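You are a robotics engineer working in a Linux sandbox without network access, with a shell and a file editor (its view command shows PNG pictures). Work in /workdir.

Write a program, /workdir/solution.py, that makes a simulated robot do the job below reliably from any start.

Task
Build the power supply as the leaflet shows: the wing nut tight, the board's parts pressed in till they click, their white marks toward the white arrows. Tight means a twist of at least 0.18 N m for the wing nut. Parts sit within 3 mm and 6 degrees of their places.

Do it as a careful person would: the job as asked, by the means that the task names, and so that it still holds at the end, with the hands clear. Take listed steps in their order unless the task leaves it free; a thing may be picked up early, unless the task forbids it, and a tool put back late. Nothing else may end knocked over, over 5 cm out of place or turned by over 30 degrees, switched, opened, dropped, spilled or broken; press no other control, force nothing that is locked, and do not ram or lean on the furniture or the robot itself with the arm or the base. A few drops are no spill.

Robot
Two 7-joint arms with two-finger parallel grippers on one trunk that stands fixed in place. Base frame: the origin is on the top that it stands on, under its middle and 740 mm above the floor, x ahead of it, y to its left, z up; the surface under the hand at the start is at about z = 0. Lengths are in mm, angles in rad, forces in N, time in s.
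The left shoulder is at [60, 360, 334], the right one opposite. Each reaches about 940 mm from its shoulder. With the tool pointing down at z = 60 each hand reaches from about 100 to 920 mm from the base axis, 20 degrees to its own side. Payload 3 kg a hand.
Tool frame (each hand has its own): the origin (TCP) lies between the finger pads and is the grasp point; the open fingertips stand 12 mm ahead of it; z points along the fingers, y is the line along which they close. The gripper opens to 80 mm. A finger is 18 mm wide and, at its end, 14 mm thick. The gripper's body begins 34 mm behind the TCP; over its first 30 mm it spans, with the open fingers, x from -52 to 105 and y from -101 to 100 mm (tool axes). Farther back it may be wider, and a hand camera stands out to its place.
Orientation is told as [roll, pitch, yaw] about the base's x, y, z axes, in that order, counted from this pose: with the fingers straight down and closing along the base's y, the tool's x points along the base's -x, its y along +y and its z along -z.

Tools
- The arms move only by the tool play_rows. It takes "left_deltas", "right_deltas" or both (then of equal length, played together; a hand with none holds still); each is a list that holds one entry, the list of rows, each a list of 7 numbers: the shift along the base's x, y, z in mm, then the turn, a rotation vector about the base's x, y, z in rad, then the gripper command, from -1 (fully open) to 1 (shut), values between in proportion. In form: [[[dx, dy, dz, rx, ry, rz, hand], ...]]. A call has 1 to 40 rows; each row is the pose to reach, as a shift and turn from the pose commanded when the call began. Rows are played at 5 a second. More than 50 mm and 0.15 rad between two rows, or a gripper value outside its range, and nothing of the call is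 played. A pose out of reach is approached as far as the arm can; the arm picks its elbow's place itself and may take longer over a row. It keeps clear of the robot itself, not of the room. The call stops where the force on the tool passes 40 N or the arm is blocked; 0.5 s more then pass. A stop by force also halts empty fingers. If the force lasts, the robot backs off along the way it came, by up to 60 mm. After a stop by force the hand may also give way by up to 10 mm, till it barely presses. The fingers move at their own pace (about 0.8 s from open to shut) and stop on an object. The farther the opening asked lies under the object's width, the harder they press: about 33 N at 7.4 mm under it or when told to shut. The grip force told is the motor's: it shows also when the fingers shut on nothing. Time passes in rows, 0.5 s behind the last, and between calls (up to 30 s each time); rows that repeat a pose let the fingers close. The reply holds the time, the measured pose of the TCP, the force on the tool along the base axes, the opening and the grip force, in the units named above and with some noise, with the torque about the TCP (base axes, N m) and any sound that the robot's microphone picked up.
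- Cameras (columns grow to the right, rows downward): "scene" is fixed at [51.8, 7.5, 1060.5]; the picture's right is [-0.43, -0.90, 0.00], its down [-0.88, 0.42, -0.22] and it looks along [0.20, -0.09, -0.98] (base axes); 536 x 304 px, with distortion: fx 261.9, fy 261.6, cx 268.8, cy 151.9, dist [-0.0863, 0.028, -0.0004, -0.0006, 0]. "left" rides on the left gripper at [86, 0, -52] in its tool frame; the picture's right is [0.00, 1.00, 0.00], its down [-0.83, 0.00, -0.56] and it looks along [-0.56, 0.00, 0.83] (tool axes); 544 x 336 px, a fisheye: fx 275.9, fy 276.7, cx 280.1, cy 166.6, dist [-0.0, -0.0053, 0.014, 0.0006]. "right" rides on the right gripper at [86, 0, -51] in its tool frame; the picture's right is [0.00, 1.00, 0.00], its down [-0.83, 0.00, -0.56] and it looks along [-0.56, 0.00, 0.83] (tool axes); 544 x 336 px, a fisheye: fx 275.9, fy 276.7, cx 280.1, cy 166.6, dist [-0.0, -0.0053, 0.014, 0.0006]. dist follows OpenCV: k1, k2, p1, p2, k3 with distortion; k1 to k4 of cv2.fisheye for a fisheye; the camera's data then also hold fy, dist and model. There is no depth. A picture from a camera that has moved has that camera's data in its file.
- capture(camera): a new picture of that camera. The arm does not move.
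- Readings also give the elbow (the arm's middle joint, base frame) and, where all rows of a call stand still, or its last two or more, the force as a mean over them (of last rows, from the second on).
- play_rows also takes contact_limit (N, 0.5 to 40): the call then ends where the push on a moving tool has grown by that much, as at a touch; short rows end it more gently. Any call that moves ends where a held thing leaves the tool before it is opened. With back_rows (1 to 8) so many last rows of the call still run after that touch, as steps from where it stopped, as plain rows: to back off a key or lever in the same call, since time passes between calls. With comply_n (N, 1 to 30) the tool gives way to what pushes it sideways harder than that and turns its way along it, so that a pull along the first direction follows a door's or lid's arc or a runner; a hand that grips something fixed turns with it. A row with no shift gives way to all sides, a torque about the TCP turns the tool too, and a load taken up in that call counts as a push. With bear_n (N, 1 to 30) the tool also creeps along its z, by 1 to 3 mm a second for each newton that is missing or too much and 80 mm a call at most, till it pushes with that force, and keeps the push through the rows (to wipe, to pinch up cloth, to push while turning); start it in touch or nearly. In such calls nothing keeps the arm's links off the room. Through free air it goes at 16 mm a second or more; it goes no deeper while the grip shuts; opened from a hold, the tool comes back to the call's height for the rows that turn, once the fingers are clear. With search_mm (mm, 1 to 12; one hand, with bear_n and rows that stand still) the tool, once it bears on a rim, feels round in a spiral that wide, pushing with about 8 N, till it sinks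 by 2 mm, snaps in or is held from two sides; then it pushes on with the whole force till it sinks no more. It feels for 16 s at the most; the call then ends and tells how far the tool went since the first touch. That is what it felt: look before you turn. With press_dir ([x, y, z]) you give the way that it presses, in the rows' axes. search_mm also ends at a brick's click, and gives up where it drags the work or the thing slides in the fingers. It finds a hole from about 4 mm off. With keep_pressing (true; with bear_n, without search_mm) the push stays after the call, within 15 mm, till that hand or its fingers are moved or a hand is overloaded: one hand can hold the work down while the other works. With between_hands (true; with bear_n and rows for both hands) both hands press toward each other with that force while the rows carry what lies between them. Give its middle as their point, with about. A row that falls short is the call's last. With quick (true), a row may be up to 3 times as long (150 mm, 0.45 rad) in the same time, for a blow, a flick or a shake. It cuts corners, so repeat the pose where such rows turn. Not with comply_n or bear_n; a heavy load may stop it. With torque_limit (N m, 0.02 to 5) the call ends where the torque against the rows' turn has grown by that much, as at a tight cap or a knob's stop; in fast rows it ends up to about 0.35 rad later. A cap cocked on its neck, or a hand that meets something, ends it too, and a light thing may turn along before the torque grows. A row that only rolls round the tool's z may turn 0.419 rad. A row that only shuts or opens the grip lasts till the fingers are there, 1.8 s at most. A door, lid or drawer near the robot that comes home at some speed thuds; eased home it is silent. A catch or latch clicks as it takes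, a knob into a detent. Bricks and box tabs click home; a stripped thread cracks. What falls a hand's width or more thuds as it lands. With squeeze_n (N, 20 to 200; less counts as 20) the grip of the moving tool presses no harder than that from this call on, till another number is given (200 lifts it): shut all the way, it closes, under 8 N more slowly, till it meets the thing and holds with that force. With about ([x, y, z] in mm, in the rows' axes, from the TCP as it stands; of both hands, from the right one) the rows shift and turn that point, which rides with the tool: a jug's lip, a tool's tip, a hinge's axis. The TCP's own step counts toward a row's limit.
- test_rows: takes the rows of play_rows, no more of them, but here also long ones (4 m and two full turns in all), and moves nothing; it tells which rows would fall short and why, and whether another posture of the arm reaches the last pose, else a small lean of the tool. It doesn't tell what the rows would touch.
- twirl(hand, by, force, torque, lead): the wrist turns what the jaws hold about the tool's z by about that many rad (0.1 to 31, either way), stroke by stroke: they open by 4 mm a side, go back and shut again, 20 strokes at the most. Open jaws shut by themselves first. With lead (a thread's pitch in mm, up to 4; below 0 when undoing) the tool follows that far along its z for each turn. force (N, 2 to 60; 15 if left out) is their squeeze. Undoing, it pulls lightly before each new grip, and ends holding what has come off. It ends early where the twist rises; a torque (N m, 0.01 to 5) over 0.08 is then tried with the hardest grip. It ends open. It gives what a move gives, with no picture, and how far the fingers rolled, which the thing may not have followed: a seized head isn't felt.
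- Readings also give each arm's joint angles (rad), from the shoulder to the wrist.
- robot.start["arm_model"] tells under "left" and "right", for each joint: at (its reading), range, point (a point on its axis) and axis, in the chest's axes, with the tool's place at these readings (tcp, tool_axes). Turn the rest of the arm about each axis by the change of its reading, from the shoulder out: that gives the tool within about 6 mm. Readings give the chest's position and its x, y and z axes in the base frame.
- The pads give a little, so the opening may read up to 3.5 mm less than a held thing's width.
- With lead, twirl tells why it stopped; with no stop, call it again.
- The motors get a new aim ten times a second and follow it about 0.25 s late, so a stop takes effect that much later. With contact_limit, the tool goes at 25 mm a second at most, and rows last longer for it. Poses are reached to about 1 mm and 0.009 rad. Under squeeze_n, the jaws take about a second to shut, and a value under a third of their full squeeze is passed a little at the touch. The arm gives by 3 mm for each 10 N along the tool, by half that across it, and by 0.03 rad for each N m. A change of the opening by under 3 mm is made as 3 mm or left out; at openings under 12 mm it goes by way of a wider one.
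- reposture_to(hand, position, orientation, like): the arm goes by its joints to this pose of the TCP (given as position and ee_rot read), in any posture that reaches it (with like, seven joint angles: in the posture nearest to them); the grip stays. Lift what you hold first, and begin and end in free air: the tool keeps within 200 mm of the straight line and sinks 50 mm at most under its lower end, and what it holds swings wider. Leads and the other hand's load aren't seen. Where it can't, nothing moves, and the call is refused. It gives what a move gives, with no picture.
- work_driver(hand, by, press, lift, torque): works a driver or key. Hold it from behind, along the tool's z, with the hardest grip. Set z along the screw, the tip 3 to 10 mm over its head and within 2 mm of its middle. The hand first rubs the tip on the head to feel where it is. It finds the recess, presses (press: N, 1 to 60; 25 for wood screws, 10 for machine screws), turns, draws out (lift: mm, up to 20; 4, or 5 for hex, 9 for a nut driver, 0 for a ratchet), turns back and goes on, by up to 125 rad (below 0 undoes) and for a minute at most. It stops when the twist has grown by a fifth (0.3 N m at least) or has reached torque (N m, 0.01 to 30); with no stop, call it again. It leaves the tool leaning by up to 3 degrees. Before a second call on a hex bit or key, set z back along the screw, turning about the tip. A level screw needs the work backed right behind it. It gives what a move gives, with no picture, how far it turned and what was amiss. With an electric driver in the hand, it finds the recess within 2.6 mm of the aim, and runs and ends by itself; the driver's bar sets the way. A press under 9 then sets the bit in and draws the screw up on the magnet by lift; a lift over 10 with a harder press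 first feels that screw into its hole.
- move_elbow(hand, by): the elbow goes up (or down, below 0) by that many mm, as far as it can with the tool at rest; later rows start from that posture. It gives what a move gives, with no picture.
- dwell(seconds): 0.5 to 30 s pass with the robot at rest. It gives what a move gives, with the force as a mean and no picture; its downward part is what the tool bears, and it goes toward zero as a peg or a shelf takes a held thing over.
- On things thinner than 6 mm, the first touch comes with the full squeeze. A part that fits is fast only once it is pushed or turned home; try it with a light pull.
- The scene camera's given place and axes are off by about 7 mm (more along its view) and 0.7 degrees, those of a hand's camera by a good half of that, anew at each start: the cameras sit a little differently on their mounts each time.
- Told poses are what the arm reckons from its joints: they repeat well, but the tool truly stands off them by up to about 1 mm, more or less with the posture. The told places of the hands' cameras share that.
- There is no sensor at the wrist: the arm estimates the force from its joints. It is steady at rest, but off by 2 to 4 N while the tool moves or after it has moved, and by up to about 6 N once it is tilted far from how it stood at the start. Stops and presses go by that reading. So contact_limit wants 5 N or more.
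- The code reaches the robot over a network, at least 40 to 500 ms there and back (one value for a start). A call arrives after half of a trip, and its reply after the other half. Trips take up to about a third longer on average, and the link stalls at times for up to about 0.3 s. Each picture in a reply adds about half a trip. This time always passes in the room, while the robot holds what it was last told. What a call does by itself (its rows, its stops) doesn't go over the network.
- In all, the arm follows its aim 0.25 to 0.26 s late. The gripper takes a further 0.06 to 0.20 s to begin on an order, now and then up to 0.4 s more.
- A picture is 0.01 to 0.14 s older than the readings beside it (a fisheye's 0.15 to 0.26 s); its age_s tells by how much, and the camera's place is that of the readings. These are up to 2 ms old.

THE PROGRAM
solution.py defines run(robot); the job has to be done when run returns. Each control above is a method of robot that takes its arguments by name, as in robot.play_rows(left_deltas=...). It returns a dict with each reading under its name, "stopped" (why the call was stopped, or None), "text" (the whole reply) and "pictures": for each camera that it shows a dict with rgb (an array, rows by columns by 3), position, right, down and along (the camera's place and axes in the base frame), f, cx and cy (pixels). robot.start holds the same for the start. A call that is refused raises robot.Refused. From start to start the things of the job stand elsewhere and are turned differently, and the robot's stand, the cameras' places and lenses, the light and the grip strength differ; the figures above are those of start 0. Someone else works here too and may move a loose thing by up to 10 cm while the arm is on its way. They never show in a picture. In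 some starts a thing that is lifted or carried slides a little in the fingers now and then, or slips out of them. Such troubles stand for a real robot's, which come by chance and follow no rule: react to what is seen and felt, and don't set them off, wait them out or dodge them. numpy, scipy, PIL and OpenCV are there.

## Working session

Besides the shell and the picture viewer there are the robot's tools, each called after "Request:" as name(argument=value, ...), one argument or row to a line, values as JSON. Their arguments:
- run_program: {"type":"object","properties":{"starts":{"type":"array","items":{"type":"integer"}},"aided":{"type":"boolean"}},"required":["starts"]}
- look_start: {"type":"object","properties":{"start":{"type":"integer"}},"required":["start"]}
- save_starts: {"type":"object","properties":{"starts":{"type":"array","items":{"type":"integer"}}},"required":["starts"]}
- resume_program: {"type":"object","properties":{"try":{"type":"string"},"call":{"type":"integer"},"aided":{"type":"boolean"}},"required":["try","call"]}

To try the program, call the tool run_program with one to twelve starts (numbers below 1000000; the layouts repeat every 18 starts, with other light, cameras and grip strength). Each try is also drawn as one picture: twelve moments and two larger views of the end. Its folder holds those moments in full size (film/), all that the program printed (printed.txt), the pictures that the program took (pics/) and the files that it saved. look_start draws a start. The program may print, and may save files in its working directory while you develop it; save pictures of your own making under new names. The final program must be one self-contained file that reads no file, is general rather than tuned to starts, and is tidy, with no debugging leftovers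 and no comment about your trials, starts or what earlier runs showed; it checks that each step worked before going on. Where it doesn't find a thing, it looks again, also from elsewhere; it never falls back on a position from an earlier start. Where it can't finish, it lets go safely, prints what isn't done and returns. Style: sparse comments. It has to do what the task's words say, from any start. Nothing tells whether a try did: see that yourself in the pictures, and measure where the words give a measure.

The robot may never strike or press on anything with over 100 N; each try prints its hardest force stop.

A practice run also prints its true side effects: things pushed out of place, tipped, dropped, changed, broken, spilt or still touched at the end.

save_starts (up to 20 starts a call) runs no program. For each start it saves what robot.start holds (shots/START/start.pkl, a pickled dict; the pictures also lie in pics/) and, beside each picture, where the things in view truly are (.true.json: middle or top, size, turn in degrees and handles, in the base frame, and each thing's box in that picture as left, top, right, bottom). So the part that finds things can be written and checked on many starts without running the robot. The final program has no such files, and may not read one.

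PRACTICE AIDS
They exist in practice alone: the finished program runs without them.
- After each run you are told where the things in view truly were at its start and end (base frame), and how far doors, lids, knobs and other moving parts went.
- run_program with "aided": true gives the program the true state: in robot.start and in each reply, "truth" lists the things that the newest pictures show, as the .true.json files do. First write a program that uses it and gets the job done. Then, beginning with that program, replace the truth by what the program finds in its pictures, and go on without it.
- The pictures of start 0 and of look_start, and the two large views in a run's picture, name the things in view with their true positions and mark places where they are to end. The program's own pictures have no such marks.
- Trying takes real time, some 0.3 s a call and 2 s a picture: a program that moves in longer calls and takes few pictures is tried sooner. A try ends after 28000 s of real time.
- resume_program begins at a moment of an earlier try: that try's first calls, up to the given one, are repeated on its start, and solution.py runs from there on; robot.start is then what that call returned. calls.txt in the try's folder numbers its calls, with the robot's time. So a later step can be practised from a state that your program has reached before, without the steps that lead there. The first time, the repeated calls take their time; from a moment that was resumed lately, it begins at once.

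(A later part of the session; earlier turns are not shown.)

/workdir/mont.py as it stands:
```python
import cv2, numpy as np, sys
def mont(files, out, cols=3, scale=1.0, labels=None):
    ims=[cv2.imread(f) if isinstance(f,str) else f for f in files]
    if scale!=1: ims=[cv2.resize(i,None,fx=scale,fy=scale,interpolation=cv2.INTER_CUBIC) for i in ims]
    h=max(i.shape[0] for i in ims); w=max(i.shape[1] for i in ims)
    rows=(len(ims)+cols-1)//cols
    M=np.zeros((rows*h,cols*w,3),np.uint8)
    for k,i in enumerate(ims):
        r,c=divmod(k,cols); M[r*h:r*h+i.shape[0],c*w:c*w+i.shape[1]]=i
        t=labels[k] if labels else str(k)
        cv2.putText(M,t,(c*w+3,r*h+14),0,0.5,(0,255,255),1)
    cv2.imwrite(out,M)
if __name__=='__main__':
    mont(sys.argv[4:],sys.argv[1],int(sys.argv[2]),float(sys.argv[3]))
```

```bash
cd /workdir && cat src/70_looking.py src/75_handling.py
```

```text
# ---------------------------------------------------------------- looking

class Lost(Trouble):
    """A part is not where it was thought to be."""


class Looking(Motion, Bench):
    """Keeps the knowledge of the bench up to date."""

    def __init__(self, robot):
        Motion.__init__(self, robot)
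        Bench.__init__(self)

    def bulk(self):
        return self.things()

    def park(self, arm):
        spot = shift(330, arm.side * 520, 340) @ DOWN
        if gap(arm.tool, spot)[0] > 20 and not self.reach(arm, [spot]):
            self.glide(arm, shift(z=60) @ arm.aim)
            self.reach(arm, [spot])

    def by_reach(self, spot):
        return sorted(self.arms, key=lambda arm: -arm.side * spot[1])

    def look_from(self, arm, spot, yaw, tilt, distance):
        """A list with the view from there, empty if the arm cannot get there."""
        return [self.look(arm)] if self.reach(arm, [viewpoint(arm, spot, yaw, tilt, distance)]) else []

    def overview(self, yaw=0):
        views = []
        for arm in self.arms:
            self.park(self.other(arm))
            for x, y in ((400, 90), (230, 100), (250, 420), (420, 400)):
                TAG[0] = "survey"
                views += self.look_from(arm, (x, y * arm.side, 0), yaw, 0, 420)
        return views

    def hide_known(self, views, but=None):
        hiding = [thing for thing in self.things(but) if thing[0] is not WALL]
        for view in views:
            view.hiding = hiding

    def mask_known(self, views):
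        masks = [(MAST_FOOT, np.eye(4)), (ARM_TRUNK, shift(60, 360)), (ARM_TRUNK, shift(60, -360))]
        masks += [(shape, place) for shape, place in ((BOARD_BULK, self.board), (LEAFLET_SHADE, self.leaflet),
                                                      (HOLDER_BULK, self.holder)) if place is not None]
        masks += [(part.kind.bulk, part.place) for part in self.parts if part.place is not None]
        masks += [(part.kind.bulk, self.board @ part.fitted) for part in self.parts if part.fitted is not None]
        for view in views:
            view.hiding = masks

    def survey(self):
        """Finds the board, the leaflet, the holder and the parts, and learns how the cameras sit."""
        for arm in self.arms:
            self.glide(arm, shift(z=max(0, 350 - arm.tool[2, 3])) @ arm.aim)
        views = []
        for yaw in (0, 50, -50):
            fresh = self.overview(yaw)
            for arm in self.arms:
                own = [view for view in fresh if view.hand == arm.hand]
                if own and yaw == 0:
                    arm.balance = white_balance(own)
                    for view in own:
                        view.rgb = (view.rgb * arm.balance).astype(np.float32)
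            views += fresh
            self.board = None
            self.mask_known(views)
            self.board = find_board(views)
            self.mask_known(views)
            self.leaflet = None if self.board is None else find_leaflet(views)
            if self.leaflet is not None:
                break
        else:
            raise Trouble("the board and its leaflet are not found")
        self.board = on_bench(self.board)
        self.margin = [(Shape(1e3).box(300, 0, 700, 1400, 0, 60), np.eye(4))]
        for arm in self.arms[::-1]:
            self.park(self.other(arm))
            self.calibrate(arm)
        self.margin = []
        for view in views:
            view.mount = self.arms[HANDS.index(view.hand)].mount
        self.mask_known(views)
        self.holder = find_holder(views)
        self.spot_parts(views, False)

    def calibrate(self, arm):
        sightings, middle = [], carry(self.board, (0, -40, PCB_TOP))
        TAG[0] = "calib"
        for yaw, tilt, distance in ((0, 34, 175), (85, 25, 175), (0, 0, 200), (-85, 25, 175), (-170 * arm.side, 25, 185)):
            for view in self.look_from(arm, middle, yaw, tilt, distance):
                seen, share = sight_board(view, self.board)
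                debug("calib", share)
                sightings += [(view.tool, seen)] if share > 0.35 else []
        if len(sightings) < 3:
            raise Trouble("the board is not seen well enough")
        arm.mount, self.board = solve_mount(sightings, self.board)

    def spot_parts(self, views, every_rest):
        """Looks in the views for the parts whose places are not known."""
        def missing():
            return [part for part in self.parts if part.place is None and part.fitted is None]

        self.mask_known(views)
        for card in [part for part in missing() if part.name == "card" and self.holder is not None]:
            near = best_views(views, (self.holder @ CARD_SLOT @ shift(z=12))[:3, 3], 3)
            place = best_spin(near, card.kind.shape, self.holder @ CARD_SLOT, card.kind.spins)[0]
            debug("card", evidence(near, card.kind, place))
            card.place = place if not every_rest or evidence(near, card.kind, place) > 0.1 else None
        for rests in (every_rest, True):
            self.mask_known(views)
            parts = missing()
            for part, place in zip(parts, find_parts(views, [part.kind for part in parts], rests) if parts else []):
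                part.place = place

    def search(self, part):
        """Looks over the whole bench for a part that is not where it was."""
        part.place, views = None, []
        for yaw in (0, 50, -50):
            views += self.overview(yaw)
            self.spot_parts(views, True)
            if part.place is not None:
                return
        raise Trouble("it is nowhere to be seen")

    def close_views(self, part):
        """Two near views of a part from different sides, one of them toward its top if it lies."""
        spot, axis = part.place[:3, 3], part.place[:3, 2]
        for arm in self.by_reach(spot):
            self.park(self.other(arm))
            natural = heading(spot - arm.shoulder)
            first = heading(-axis) if abs(axis[2]) < 0.7 and len(part.kind.spins) > 2 else natural
            first = heading(part.place[:3, 0]) + 30 if part.name == "card" else first
            views, yaws = [], []
            TAG[0] = "inspect " + part.name
            for tilt, distance in ((36, 160), (15, 200)):
                for yaw in first + np.array([0, 40, -40, 110, -110, 180, 75, -75, 145, -145]):
                    if len(views) < 2 and all(np.cos(np.radians(yaw - old)) < 0.4 for old in yaws):
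                        camera = (viewpoint(arm, spot, yaw, tilt, distance) @ TOLD_MOUNT)[:3, 3]
                        hidden = cast([(shape, shift(*-camera) @ place) for shape, place in self.things(part)],
                                      unit(spot - camera)[None])[0][0] < distance - 5
                        found = [] if hidden else self.look_from(arm, spot, yaw, tilt, distance)
                        views, yaws = views + found, yaws + [yaw] * len(found)
            if views:
                return arm, views
        raise Trouble("no hand gets a view of it")

    def inspect(self, part):
        """Measures where a part lies. Gives the arm that is over it."""
        arm, views = self.close_views(part)
        self.hide_known(views, part)
        if part.name == "card" and lean(part.place) < 20:
            place = best_spin(views, part.kind.shape, part.place, part.kind.spins)[0]
            place, share = refine(views, part.kind.shape, place, (2, 2, 1, 0.05, 0.05, 0.05), (8, 5, 3, 2))
        else:
            place, share = locate(views, part.kind, part.place[:3, 3], 9)
        debug("inspect", part.name, share, evidence(views, part.kind, place), place[:3, 3], lean(place), self.truly(part, place))
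        if share < 0.45 or evidence(views, part.kind, place) < -0.3:
            raise Lost("it is not where it was")
        part.place = place
        return arm

    def truly(self, part, place):
        name = {"toroid": "transformer"}.get(part.name, part.name)
        near = [place[:3, 3] - t["centre"] for t in self.reply.get("truth") or [] if t["name"].split()[-1] == name]
        return min(near, key=np.linalg.norm) if near else None

    def sight(self, arm, view):
        """Brings the board's place up to date from a near view."""
        view.hiding = [thing for thing in self.things() if thing[0] not in (BOARD_BULK, WALL)]
        if arm.load:
            view.hiding.append((arm.load.part.kind.bulk, view.tool @ arm.load.held))
        board, share = refine([view], BOARD, self.board, (2, 2, 0.7, 0.002, 0.002, 0.02), (8, 5, 3, 2))
        debug("board", share, untwist(inverse(self.board) @ board) * [1, 1, 1, 57, 57, 57])
        self.board = board


def on_bench(place):
    return shift(*place[:2, 3]) @ turn("z", heading(place[:, 0]))

# ---------------------------------------------------------------- picking up and handing over

SQUEEZE = 200


class Handling(Looking):
    """Gets parts into the grasps in which they can be fitted."""

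    def fetch(self, part):
        """Gives the arm that then holds the part."""
        for _ in range(3):
            nearest = self.inspect(part)
            plans = self.plans(part)
            for arm in (nearest, self.other(nearest)):
                self.park(self.other(arm))
                choice = self.choose(arm, part, plans)
                if choice:
                    (_, grasp, opening, final), postures, meeting = choice
                    debug("plan", arm.hand, grasp.way, grasp.tool[:3, 3], grasp.cost, opening, final and (final.way, final.tool[2, 3], final.cost))
                    self.pick(arm, part, grasp, opening, postures)
                    return self.hand_over(arm, final, *meeting) if final else arm
            self.lay_elsewhere(part)
        raise Trouble("no way to take it")

    def pick_postures(self, arm, part, grasp):
        return self.postures(arm, [part.place @ grasp.tool @ shift(z=-back) for back in (75, 0)])

    def choose(self, arm, part, plans):
        """The best of the first few plans that the arms can carry out, with the postures for it."""
        def awkward(plan):
            tool = part.place @ plan[1].tool
            return plan[0] + 0.15 * (1 + tool[:2, 0] @ unit(tool[:2, 3] - arm.shoulder[:2]))

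        choices = []
        for plan in sorted(plans, key=awkward)[:14]:
            _, grasp, _, final = plan
            postures = self.pick_postures(arm, part, grasp)
            fitting = postures and self.fitting_way(self.other(arm) if final else arm, part, inverse((final or grasp).tool),
                                                    (final or grasp).width, self.parked(arm) if final else None)
            meeting = fitting and (self.meeting(arm, grasp, final) if final else (0,))
            if meeting:
                choices.append((plan[0] + postures[0][0] + fitting[0] + meeting[0], plan, postures, meeting[1:]))
                debug("choice", plan[0], postures[0][0], fitting[0], meeting[0])
                if len(choices) == 3 or choices[-1][0] < plans[0][0] + (3.5 if final else 1.8):
                    break
        return min(choices, key=lambda choice: choice[0])[1:] if choices else None

    def parked(self, arm):
        return arm.solve(shift(330, arm.side * 520, 340) @ DOWN, [0.3 * arm.side, -0.5, 0, 2.4, 0, 1.2, 0])[0][0]

    def fitting_way(self, arm, part, held, width, partner=None):
        """The cost, the home and the postures above it for a part that is held so; None if there is no way."""
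        things, ways = self.things(part), []
        homes = [(hand_room(home @ inverse(held), width + 7, things), home) for home in self.homes(part, held)]
        homes = [(crowding(room) + 0.2 * (home @ inverse(held))[0, 0], home) for room, home in homes if room > 0.3]
        for cost, home in sorted(homes, key=lambda option: option[0]):
            tool = home @ inverse(held)
            postures = self.postures(arm, [shift(z=part.kind.travel + 50) @ tool, tool], partner)
            if postures:
                ways.append((cost + postures[0][0], home, postures))
                if len(ways) == 2 or postures[0][0] < 1:
                    break
        return min(ways, key=lambda way: way[0], default=None)

    def meeting(self, giver, lift, final):
        """Where the hands can meet: cost, the giver's pose and its postures; None if nowhere."""
        taker, (to_giver, to_taker) = self.other(giver), (-lift.tool[:3, 2], -final.tool[:3, 2])
        between = unit(to_giver - to_taker)
        upward = to_giver + to_taker + 1e-3 * lift.tool[:3, 0]
        upward = unit(upward - between * (upward @ between))
        level = pose(axes=np.array([np.cross(between, upward) * giver.side, between * giver.side, upward]))
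        found = []
        for x, z, roll, yaw in MEETINGS:
            place = shift(x, 0, z) @ turn("z", yaw) @ turn("y", roll) @ level
            giving = self.postures(giver, [place @ lift.tool @ shift(z=-back) for back in (0, 100)])
            taking = giving and self.postures(taker, [place @ final.tool @ shift(z=-back) for back in (115, 0)], giving[0][1])
            if taking:
                found.append((giving[0][0] + taking[0][0], place @ lift.tool, giving))
                if found[-1][0] < 2.2 or len(found) == 4:
                    break
        return min(found, key=lambda option: option[0], default=None)

    def close_in(self, arm, part, place, grasp, backs, spread, hiding):
        """Moves the open hand onto a part in stages, looking at each. Gives the part's pose."""
        views, shape = [], part.kind.shape
        background = "mat" if place[2, 3] < 30 else "other"
        for back, further in zip(backs, backs[1:] + (None,)):
            views.append(self.look(arm))
            views[-1].hiding = hiding
            fitted, share = refine(views[-2:], shape, place, spread, (7, 4, 2), background)
            debug("close_in", back, share, evidence(views[-1:], part.kind, fitted), untwist(inverse(place) @ fitted) * [1, 1, 1, 57, 57, 57], self.truly(part, fitted))
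            if share < 0.35 or evidence(views[-1:], part.kind, fitted) < -1:
                raise Lost("it has gone")
            place = fitted
            if further is not None:
                stopped = self.glide(arm, place @ grasp.tool @ shift(z=-further), 5 if further == 0 else 20,
                                     **({"contact_limit": 9} if further == 0 else {}))
                short = (inverse(arm.tool) @ place @ grasp.tool)[2, 3] - further
                if stopped:
                    debug("stopped", stopped, short)
                    if short > 2.5:
                        self.glide(arm, arm.tool @ shift(z=-60))
                        raise Lost("the fingers met something on the way to it")
                    self.glide(arm, arm.tool @ shift(z=-0.8))
        return place

    def grip(self, arm, part, place, grasp):
        """Shuts the jaws, which centre and square the part."""
        self.jaws(arm, 0, 200)
        astray = untwist(inverse(arm.tool) @ place @ grasp.tool)
        debug("grip", arm.opening, grasp.width, astray * [1, 1, 1, 57, 57, 57], self.reply[arm.hand + "_grip_force"])
        arm.load = Load(part, twist(astray * (1, 0, 1, 0, 1, 0)) @ inverse(grasp.tool), grasp.width)
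        return max(grasp.width - 4, 0.4) < arm.opening < grasp.width + 2

    def pick(self, arm, part, grasp, opening, postures):
        TAG[0] = "pick " + part.name
        above = part.place @ grasp.tool @ shift(z=-75)
        self.jaws(arm, opening)
        if not self.reach(arm, [above], postures):
            raise Trouble("the hand does not get above it")
        hiding = [thing for thing in self.things(part) if thing[0] is not WALL]
        part.place = self.close_in(arm, part, part.place, grasp, (75, 28, 0), (1.5, 1.5, 0.4, 0.01, 0.01, 0.03), hiding)
        if not self.grip(arm, part, part.place, grasp):
            arm.load = None
            self.jaws(arm, opening)
            self.glide(arm, arm.aim @ shift(z=-75))
            raise Trouble("the jaws did not close on it as they should")
        part.place = None
        self.glide(arm, shift(z=14) @ arm.aim, 7)
        self.glide(arm, shift(z=25) @ arm.aim @ shift(z=-45))
        self.check_load(arm)

    def check_load(self, arm):
        """Measures how the part sits in the jaws. Gives the view."""
        load, view = arm.load, self.look(arm)
        kind = load.part.kind
        if arm.opening < max(load.width - 5, 0.4):
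            arm.load = None
            raise Lost("it slipped out of the jaws")
        place = view.tool @ load.held
        fitted, share = refine([view], kind.shape, place, (0.3, 0.2, 1.5, 0.01, 0.03, 0.02), (6, 3, 2), "other", view.tool)
        slid, slid_share = relocate_held(view, kind, place)
        moved = slid_share > share + 0.08
        debug("load", arm.opening, share, slid_share, "SLID" * bool(moved), (inverse(view.tool) @ fitted - load.held)[:3, 3], gap(place, fitted)[1],
              (inverse(view.tool) @ slid - load.held)[:3, 3], gap(place, slid)[1], self.truly(load.part, slid if moved else fitted))
        load.held = inverse(view.tool) @ (slid if moved else fitted)
        return view

    def hand_over(self, giver, final, giving, postures):
        taker, part = self.other(giver), giver.load.part
        TAG[0] = "handover " + part.name
        self.jaws(taker, final.width + HANDOVER_PLAY)
        if not self.reach(giver, [giving], postures):
            raise Trouble("the hands cannot meet")
        self.check_load(giver)
        place = giver.tool @ giver.load.held
        if hands_apart(Grasp(inverse(giver.load.held), giver.load.width, 0, ()), [final])[0] < 1.5:
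            raise Trouble("it has slid in the jaws")
        if not self.reach(taker, [place @ final.tool @ shift(z=-back) for back in (115, 0)]):
            raise Trouble("the hands cannot meet")
        self.glide(taker, place @ final.tool @ shift(z=-65))
        hiding = hand_shapes(giver.opening, giver.tool, PAD_SEEN)
        place = self.close_in(taker, part, place, final, (65, 25, 0), (1.2, 1.2, 1.2, 0.015, 0.015, 0.015), hiding)
        if not self.grip(taker, part, place, final):
            taker.load = None
            self.jaws(taker, final.width + HANDOVER_PLAY)
            self.glide(taker, taker.aim @ shift(z=-115))
            raise Trouble("the second hand did not close on it as it should")
        debug("forces", giver.force, taker.force)
        self.jaws(giver, giver.load.width + HANDOVER_PLAY)
        giver.load = None
        self.glide(giver, giver.aim @ shift(z=-30), 10)
        self.glide(giver, giver.aim @ shift(z=-70))
        self.park(giver)
        self.check_load(taker)
        return taker

    def lay_elsewhere(self, part):
        for arm in self.by_reach(part.place[:3, 3]):
            self.park(self.other(arm))
            for _, grasp, opening in self.shifts(part)[:10]:
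                postures = self.pick_postures(arm, part, grasp)
                if postures:
                    self.pick(arm, part, grasp, opening, postures)
                    return self.lay_down(arm)
        raise Trouble("no hand gets at it")

    def lay_down(self, arm):
        """Lays the held part on a clear spot of the mat, on the side that points away from the hand."""
        part, held, opening = arm.load.part, arm.load.held, arm.load.width + 10
        TAG[0] = "lay " + part.name
        sides = np.vstack([np.eye(3), -np.eye(3)] + [unit(held[2, :3] * (1, 1, 0))] * (not part.kind.pinches[0].yaws))
        under = held[:3, :3] @ sides[np.argmax(sides @ held[2, :3])]
        level = DOWN @ pose(axes=Rotation.align_vectors([UP], [under])[0].as_matrix() @ held[:3, :3])
        for spot in self.clear_spots(part, arm.side)[:60:4]:
            for yaw in (0, 90, -90, 180):
                place = set_down(part.kind.shape, spot, turn("z", yaw) @ level)
                tool = place @ inverse(held)
                tool[2, 3] += max(0.6 - carry(tool, hand_points(opening))[:, 2].min(), 0)
                if hand_room(tool, opening, self.things(part) + FIXTURES) > 9 and self.reach(arm, [shift(z=80) @ tool, tool]):
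                    self.glide(arm, shift(z=18) @ tool)
                    self.glide(arm, shift(z=0.3) @ tool, 3, contact_limit=7)
                    self.jaws(arm, opening)
                    arm.load, part.place = None, place
                    self.glide(arm, arm.aim @ shift(z=-75))
                    return
        raise Trouble("there is no clear spot to lay it on")


MEETINGS = [(x, z, roll, yaw) for yaw in (0, 30, -30) for x, z in ((330, 170), (390, 260), (260, 230)) for roll in (0, -35, 35)]
```

```bash
cd /workdir && cat src/80_fitting.py exp.py mk.sh show.py devlib.py
```

```text
# ---------------------------------------------------------------- fitting

class Assembly(Handling):
    def fit(self, arm):
        part, load = arm.load.part, arm.load
        kind = part.kind
        TAG[0] = "fit " + part.name
        way = self.fitting_way(arm, part, load.held, load.width)
        if not way:
            raise Trouble("the hand does not get to its socket")
        in_board = inverse(self.board) @ way[1]

        def goal(height):
            return self.board @ shift(z=height) @ in_board @ inverse(load.held)

        def height():
            return (inverse(self.board) @ arm.tool @ load.held)[2, 3] - kind.seated

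        def tell(what):
            now = inverse(self.board @ in_board) @ arm.tool @ load.held
            text = self.reply["text"]
            debug(what, now[:3, 3], arm.force, arm.opening, arm.moment[2], "|", [l[:200] for l in text.splitlines() if not l.startswith(("left", "right", "time", "chest", "head", "truth"))][:4])

        if not self.reach(arm, [goal(kind.travel + 50)], way[2]):
            raise Trouble("the hand does not get above its socket")
        self.sight(arm, self.check_load(arm))
        self.glide(arm, goal(kind.travel + 5))
        self.sight(arm, self.check_load(arm))
        self.glide(arm, goal(kind.travel + 3))
        self.glide(arm, goal(-2 if part.name != "nut" else kind.travel - 3), 2, contact_limit=8)
        tell("touch")
        self.look(arm)
        if part.name != "nut" and height() > kind.travel - 2:
            self.play(arm, [arm.aim] * 4, bear_n=20, search_mm=3)
            tell("search")
            self.look(arm)
        if part.socket != "stud":
            self.play(arm, [arm.aim] * 10, bear_n=30)
            tell("press")
            self.look(arm)
        if part.name == "nut":
            sign = 1
            for k in range(5):
                self.play(arm, [arm.aim @ turn("z", 10 * j) for j in range(1, 10)] + [arm.aim @ turn("z", 90)], bear_n=5, torque_limit=0.25)
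                tell("turn")
                self.play(arm, [arm.aim @ turn("z", 10 * j) for j in range(1, 10)] + [arm.aim @ turn("z", 90)], bear_n=5, torque_limit=0.25)
                tell("turn")
                self.look(arm)
                self.jaws(arm, 46)
                self.play(arm, [arm.aim @ turn("z", -20 * j) for j in range(1, 10)] + [arm.aim @ turn("z", -180)])
                self.look(arm)
                self.jaws(arm, 0)
                tell("regrip")
        self.jaws(arm, load.width + 7)
        tell("open")
        arm.load, part.fitted = None, in_board
        self.glide(arm, shift(z=70) @ arm.aim)
        self.look(arm)
        debug("fitted", self.truly(part, self.board @ in_board))
import traceback
def run(robot):
    t0=time.time(); c=Assembly(robot)
    try:
        c.survey(); debug('surveyed',time.time()-t0,c.reply['time'],[p.name for p in c.parts if p.place is None])
        for part in c.parts:
            debug('==',part.name,round(time.time()-t0),c.reply['time'])
            for attempt in range(3):
                try:
                    if part.place is None: c.search(part)
                    c.fit(c.fetch(part)); break
                except Trouble as e:
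                    print('TROUBLE',part.name,e); debug('TROUBLE',part.name,e)
                    for a in c.arms:
                        if not a.load and a.tool[2,3]<330: c.glide(a,a.aim@shift(z=-50)); c.park(a)
                    for a in c.arms:
                        if a.load: c.lay_down(a)
                    if isinstance(e,Lost) and 'gone' not in str(e): part.place=None
    except Exception: print(traceback.format_exc())
    finally: save_log()
    print('end',time.time()-t0,c.reply['time'])
#!/bin/sh
cd /workdir; cat src/[0-8]*.py "$@" > solution.py; python -c "import solution"
import sys; sys.path.insert(0,'/workdir')
from devlib import *
def crop(e,size=300,span=75,draw=True):
    v=logview(e,balance=e['balance']); hi=HANDS.index(e['hand']); name=e['tag'].split()[-1]; P=None
    for k in (hi,1-hi):
        if P is None and e['load'][k]: name=e['load'][k][0]; P=(v.tool if k==hi else e['tools'][k][0])@e['load'][k][1]
    if P is None:
        C=[p if p is not None else e['board']@f for n,p,f in e['parts'] if n==name and (p is not None or f is not None)]
        axis=lambda P:-unit(carry(inverse(v.camera),P[:3,3]))[2]
        P=min(C,key=axis) if C else v.tool
    S=inverse(v.camera)@P
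    box=grid(*[[-span/2,span/2]]*2,[0])@S[:3,:3]
    return overlay(v,KINDS[name].shape,S,pad=0,box=box,size=size,draw=draw,gain=1.2)
if __name__=='__main__':
    L=pickle.load(open(f'runs/{sys.argv[1]}/log.pkl','rb')); pat=sys.argv[2].split(',')
    span=float(sys.argv[3]) if len(sys.argv)>3 else 75
    I=[i for i,e in enumerate(L) if any(p in e['tag'] or p==str(i) for p in pat)]
    if span==0: mont([cv2.rotate(L[i]['pic']['rgb'][...,::-1],cv2.ROTATE_180) for i in I],'tmp/a.png',2 if len(I)<9 else 3,1 if len(I)<9 else .75,labels=[f"{i} {L[i]['tag']}" for i in I])
    else: mont([crop(L[i],280,span) for i in I],'tmp/a.png',4,labels=[f"{i} {L[i]['tag']} {L[i]['hand'][0]}" for i in I])
import pickle, glob, os
from mont import mont
def load(*names):
    import sys,types; m=sys.modules.setdefault('prod',types.ModuleType('prod')); g=m.__dict__
    for n in names: exec(compile(open(glob.glob(f'/workdir/src/{n}*')[0]).read(),n,'exec'),g)
    return {k:v for k,v in g.items() if not k.startswith('__')}
globals().update(load('10','15','20','25','27','30','32','34','36','38','45','50','55','60'))
NOM=np.array([[0,-.8271,-.5622],[1,0,0],[0,-.5622,.8271]])
def campose(p): return pose(p['position'],Rotation.from_matrix(np.c_[p['right'],p['down'],p['along']]).as_matrix())
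def nominal(h): return pose([86,0,-52 if h=='left' else -51],Rotation.from_matrix(NOM).as_matrix())
def mkview(e,corr=np.zeros(6)):
    h=e['hand']; N=nominal(h)
    return View(e['pic'],h,campose(e['pic'])@inverse(N),N@twist(corr),e['last'][h+'_width'])
def overlay(v,shape,place,scale=4,pad=12,box=None,gain=1,bg='mat',draw=True,size=None):
    E=Edges(v,shape,place,1,bg); uv=v.project(carry(place,shape.ends[E.index]))
    allp=v.project(carry(place,shape.corners if box is None else box)).reshape(-1,2)
    x0,y0=np.clip(allp.min(0)-pad,0,[540,330]).astype(int); x1,y1=np.clip(allp.max(0)+pad,[x0+3,y0+3],[544,336]).astype(int)
    if size: scale=size/max(x1-x0,y1-y0)
    im=np.clip(255*(v.rgb[y0:y1,x0:x1,::-1]/255)**(1/gain),0,255).astype(np.uint8)
    im=cv2.resize(im,None,fx=scale,fy=scale,interpolation=cv2.INTER_CUBIC)
    if draw:
        for a,b in ((uv-[x0,y0]+.5)*scale-.5):
            a,b=a+(b-a)*.25,a+(b-a)*.75
            cv2.line(im,tuple((a*16).astype(int).tolist()),tuple((b*16).astype(int).tolist()),(255,0,255),1,cv2.LINE_AA,4)
    return cv2.rotate(im,cv2.ROTATE_180)
def fitdims(items,build,dims,free,nx,sx,rounds=(5,3,2,2,2),bg='mat',verbose=True,x=None,sd=1.5):
    """items: list of (view, locate(x)); joint fit of dims and x"""
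    dims=dict(dims); x=np.zeros(nx) if x is None else x.copy(); d0=np.array([dims[k] for k in free]); sx=np.array(sx,float)
    for reach in rounds:
        sh=build(**dims); mids=sh.ends.mean(1); dm=[]
        for k in free:
            s2=build(**{**dims,k:dims[k]+1e-4}); dm.append((s2.ends.mean(1)-mids)*1e4 if len(s2.ends)==len(mids) else 0*mids)
        S=[];J=[]
        for v,loc in items:
            T=loc(x); E=Edges(v,sh,T,reach+1,bg)
            if not len(E.index): continue
            f=lambda T,P:np.sum((v.project(carry(T,P))-E.spot)*E.across,1)
            J.append(np.array([f(loc(x+np.eye(nx)[i]*sx[i]*1e-3),E.points)*1e3 for i in range(nx)]+[f(T,E.points+m[E.index]*sd*1e-3)*1e3 for m in dm]).T); S.append(E)
        cuts=np.cumsum([len(e.index) for e in S])[:-1]; J=np.vstack(J); w=np.concatenate([e.weight for e in S]); z=np.zeros(J.shape[1])
        z0=np.r_[x/sx,(np.array([dims[k] for k in free])-d0)/sd]
        for width in np.geomspace(.7*reach,max(.25*reach,.6),8):
            now=J@z; found,trust=np.hstack([e.nearest(a,width) for e,a in zip(S,np.split(now,cuts))])
            W=J.T*(trust*w/(.7*width)**2); H=W@J+np.eye(len(z)); z+=np.linalg.solve(H,W@(found-now)-(z+z0))
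        x=x+z[:nx]*sx
        for k,dz in zip(free,z[nx:]): dims[k]+=dz*sd
        if verbose: print('rms',np.sqrt(np.sum(trust*(found-now)**2)/trust.sum()).round(3),'share',np.mean(np.minimum(trust/.3,1)).round(2),len(w))
    sig=np.sqrt(np.diag(np.linalg.inv(H)))[nx:]*sd
    if verbose: print(', '.join(f'{k}={dims[k]:.2f}'+(f'(±{s:.1f})' if s>.15 else '') for k,s in zip(free,sig)))
    return dims,x

def logview(e,mount=None,balance=1.0):
    return View(e['pic'],e['hand'],e['tool'],e['mount'] if mount is None else mount,e['opening'],balance)
def truth_of(L):
    T={}
    for e in L:
        t={}
        for x in e['truth'] or []: t.setdefault(x['name'].split()[-1],[]).append(x)
        for n,x in t.items():
            if len(x)>len(T.get(n,[])): T[n]=x
    return T
np.set_printoptions(precision=2,suppress=True,linewidth=170)
def calibrate(L,tag='calib'):
    T=truth_of(L); B=shift(*T['chassis'][0]['centre'][:2]); M={}; W={}
    for h in HANDS:
        Vs=[logview(e,TOLD_MOUNT) for e in L if e['hand']==h and e['tag']==tag]
        if not Vs: continue
        M[h],P=solve_mount([(v.tool,sight_board(v,B)[0]) for v in Vs],B)
        x=untwist(inverse(TOLD_MOUNT)@M[h]); y=untwist(inverse(B)@P); print(h,x[:3],np.degrees(x[3:]),y[:3],np.degrees(y[5]).round(2))
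        W[h]=white_balance([logview(e) for e in L if e['hand']==h and e['tag']=='survey'])
    return M,W
import json
def bench_from_truth(s,rng=np.random.default_rng(0)):
    T={}
    for f in glob.glob(f'/workdir/shots/{s}/pics/*.true.json'):
        t={}
        for x in json.load(open(f))['things']: t.setdefault(x['name'].split()[-1],[]).append(x)
        for n,x in t.items():
            if len(x)>len(T.get(n,[])): T[n]=x
    b=Bench(); F=lambda t:shift(*t['centre'][:2])@turn('z',t['yaw']+90)
    b.board=F(T['chassis'][0]); b.leaflet=F(T['leaflet'][0])@shift(-96); b.holder=F(T['holder'][0])
    for p in b.parts:
        ts=T.get({'toroid':'transformer'}.get(p.name,p.name))
        if not ts: continue
        t=ts.pop()
        if p.name=='card': p.place=b.holder@CARD_SLOT
        elif t['tilt']<45: p.place=set_down(p.kind.shape,t['centre'],turn('z',t['yaw']+90))
        else: p.place=set_down(p.kind.shape,t['centre'],turn('z',t['yaw']+180*rng.integers(2)+(90 if p.name in('nut','plug') else 0))@ON_FACE@turn('z',rng.choice(p.kind.spins) if p.name in('capacitor','relay') else 0))
    return b
def gdesc(g):
    return 'None' if g is None else f'w{g.width} yaw{g.way[1]} tilt{g.way[2]} tcp{g.tool[:3,3].round(1)} c{g.cost:.2f}'
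```

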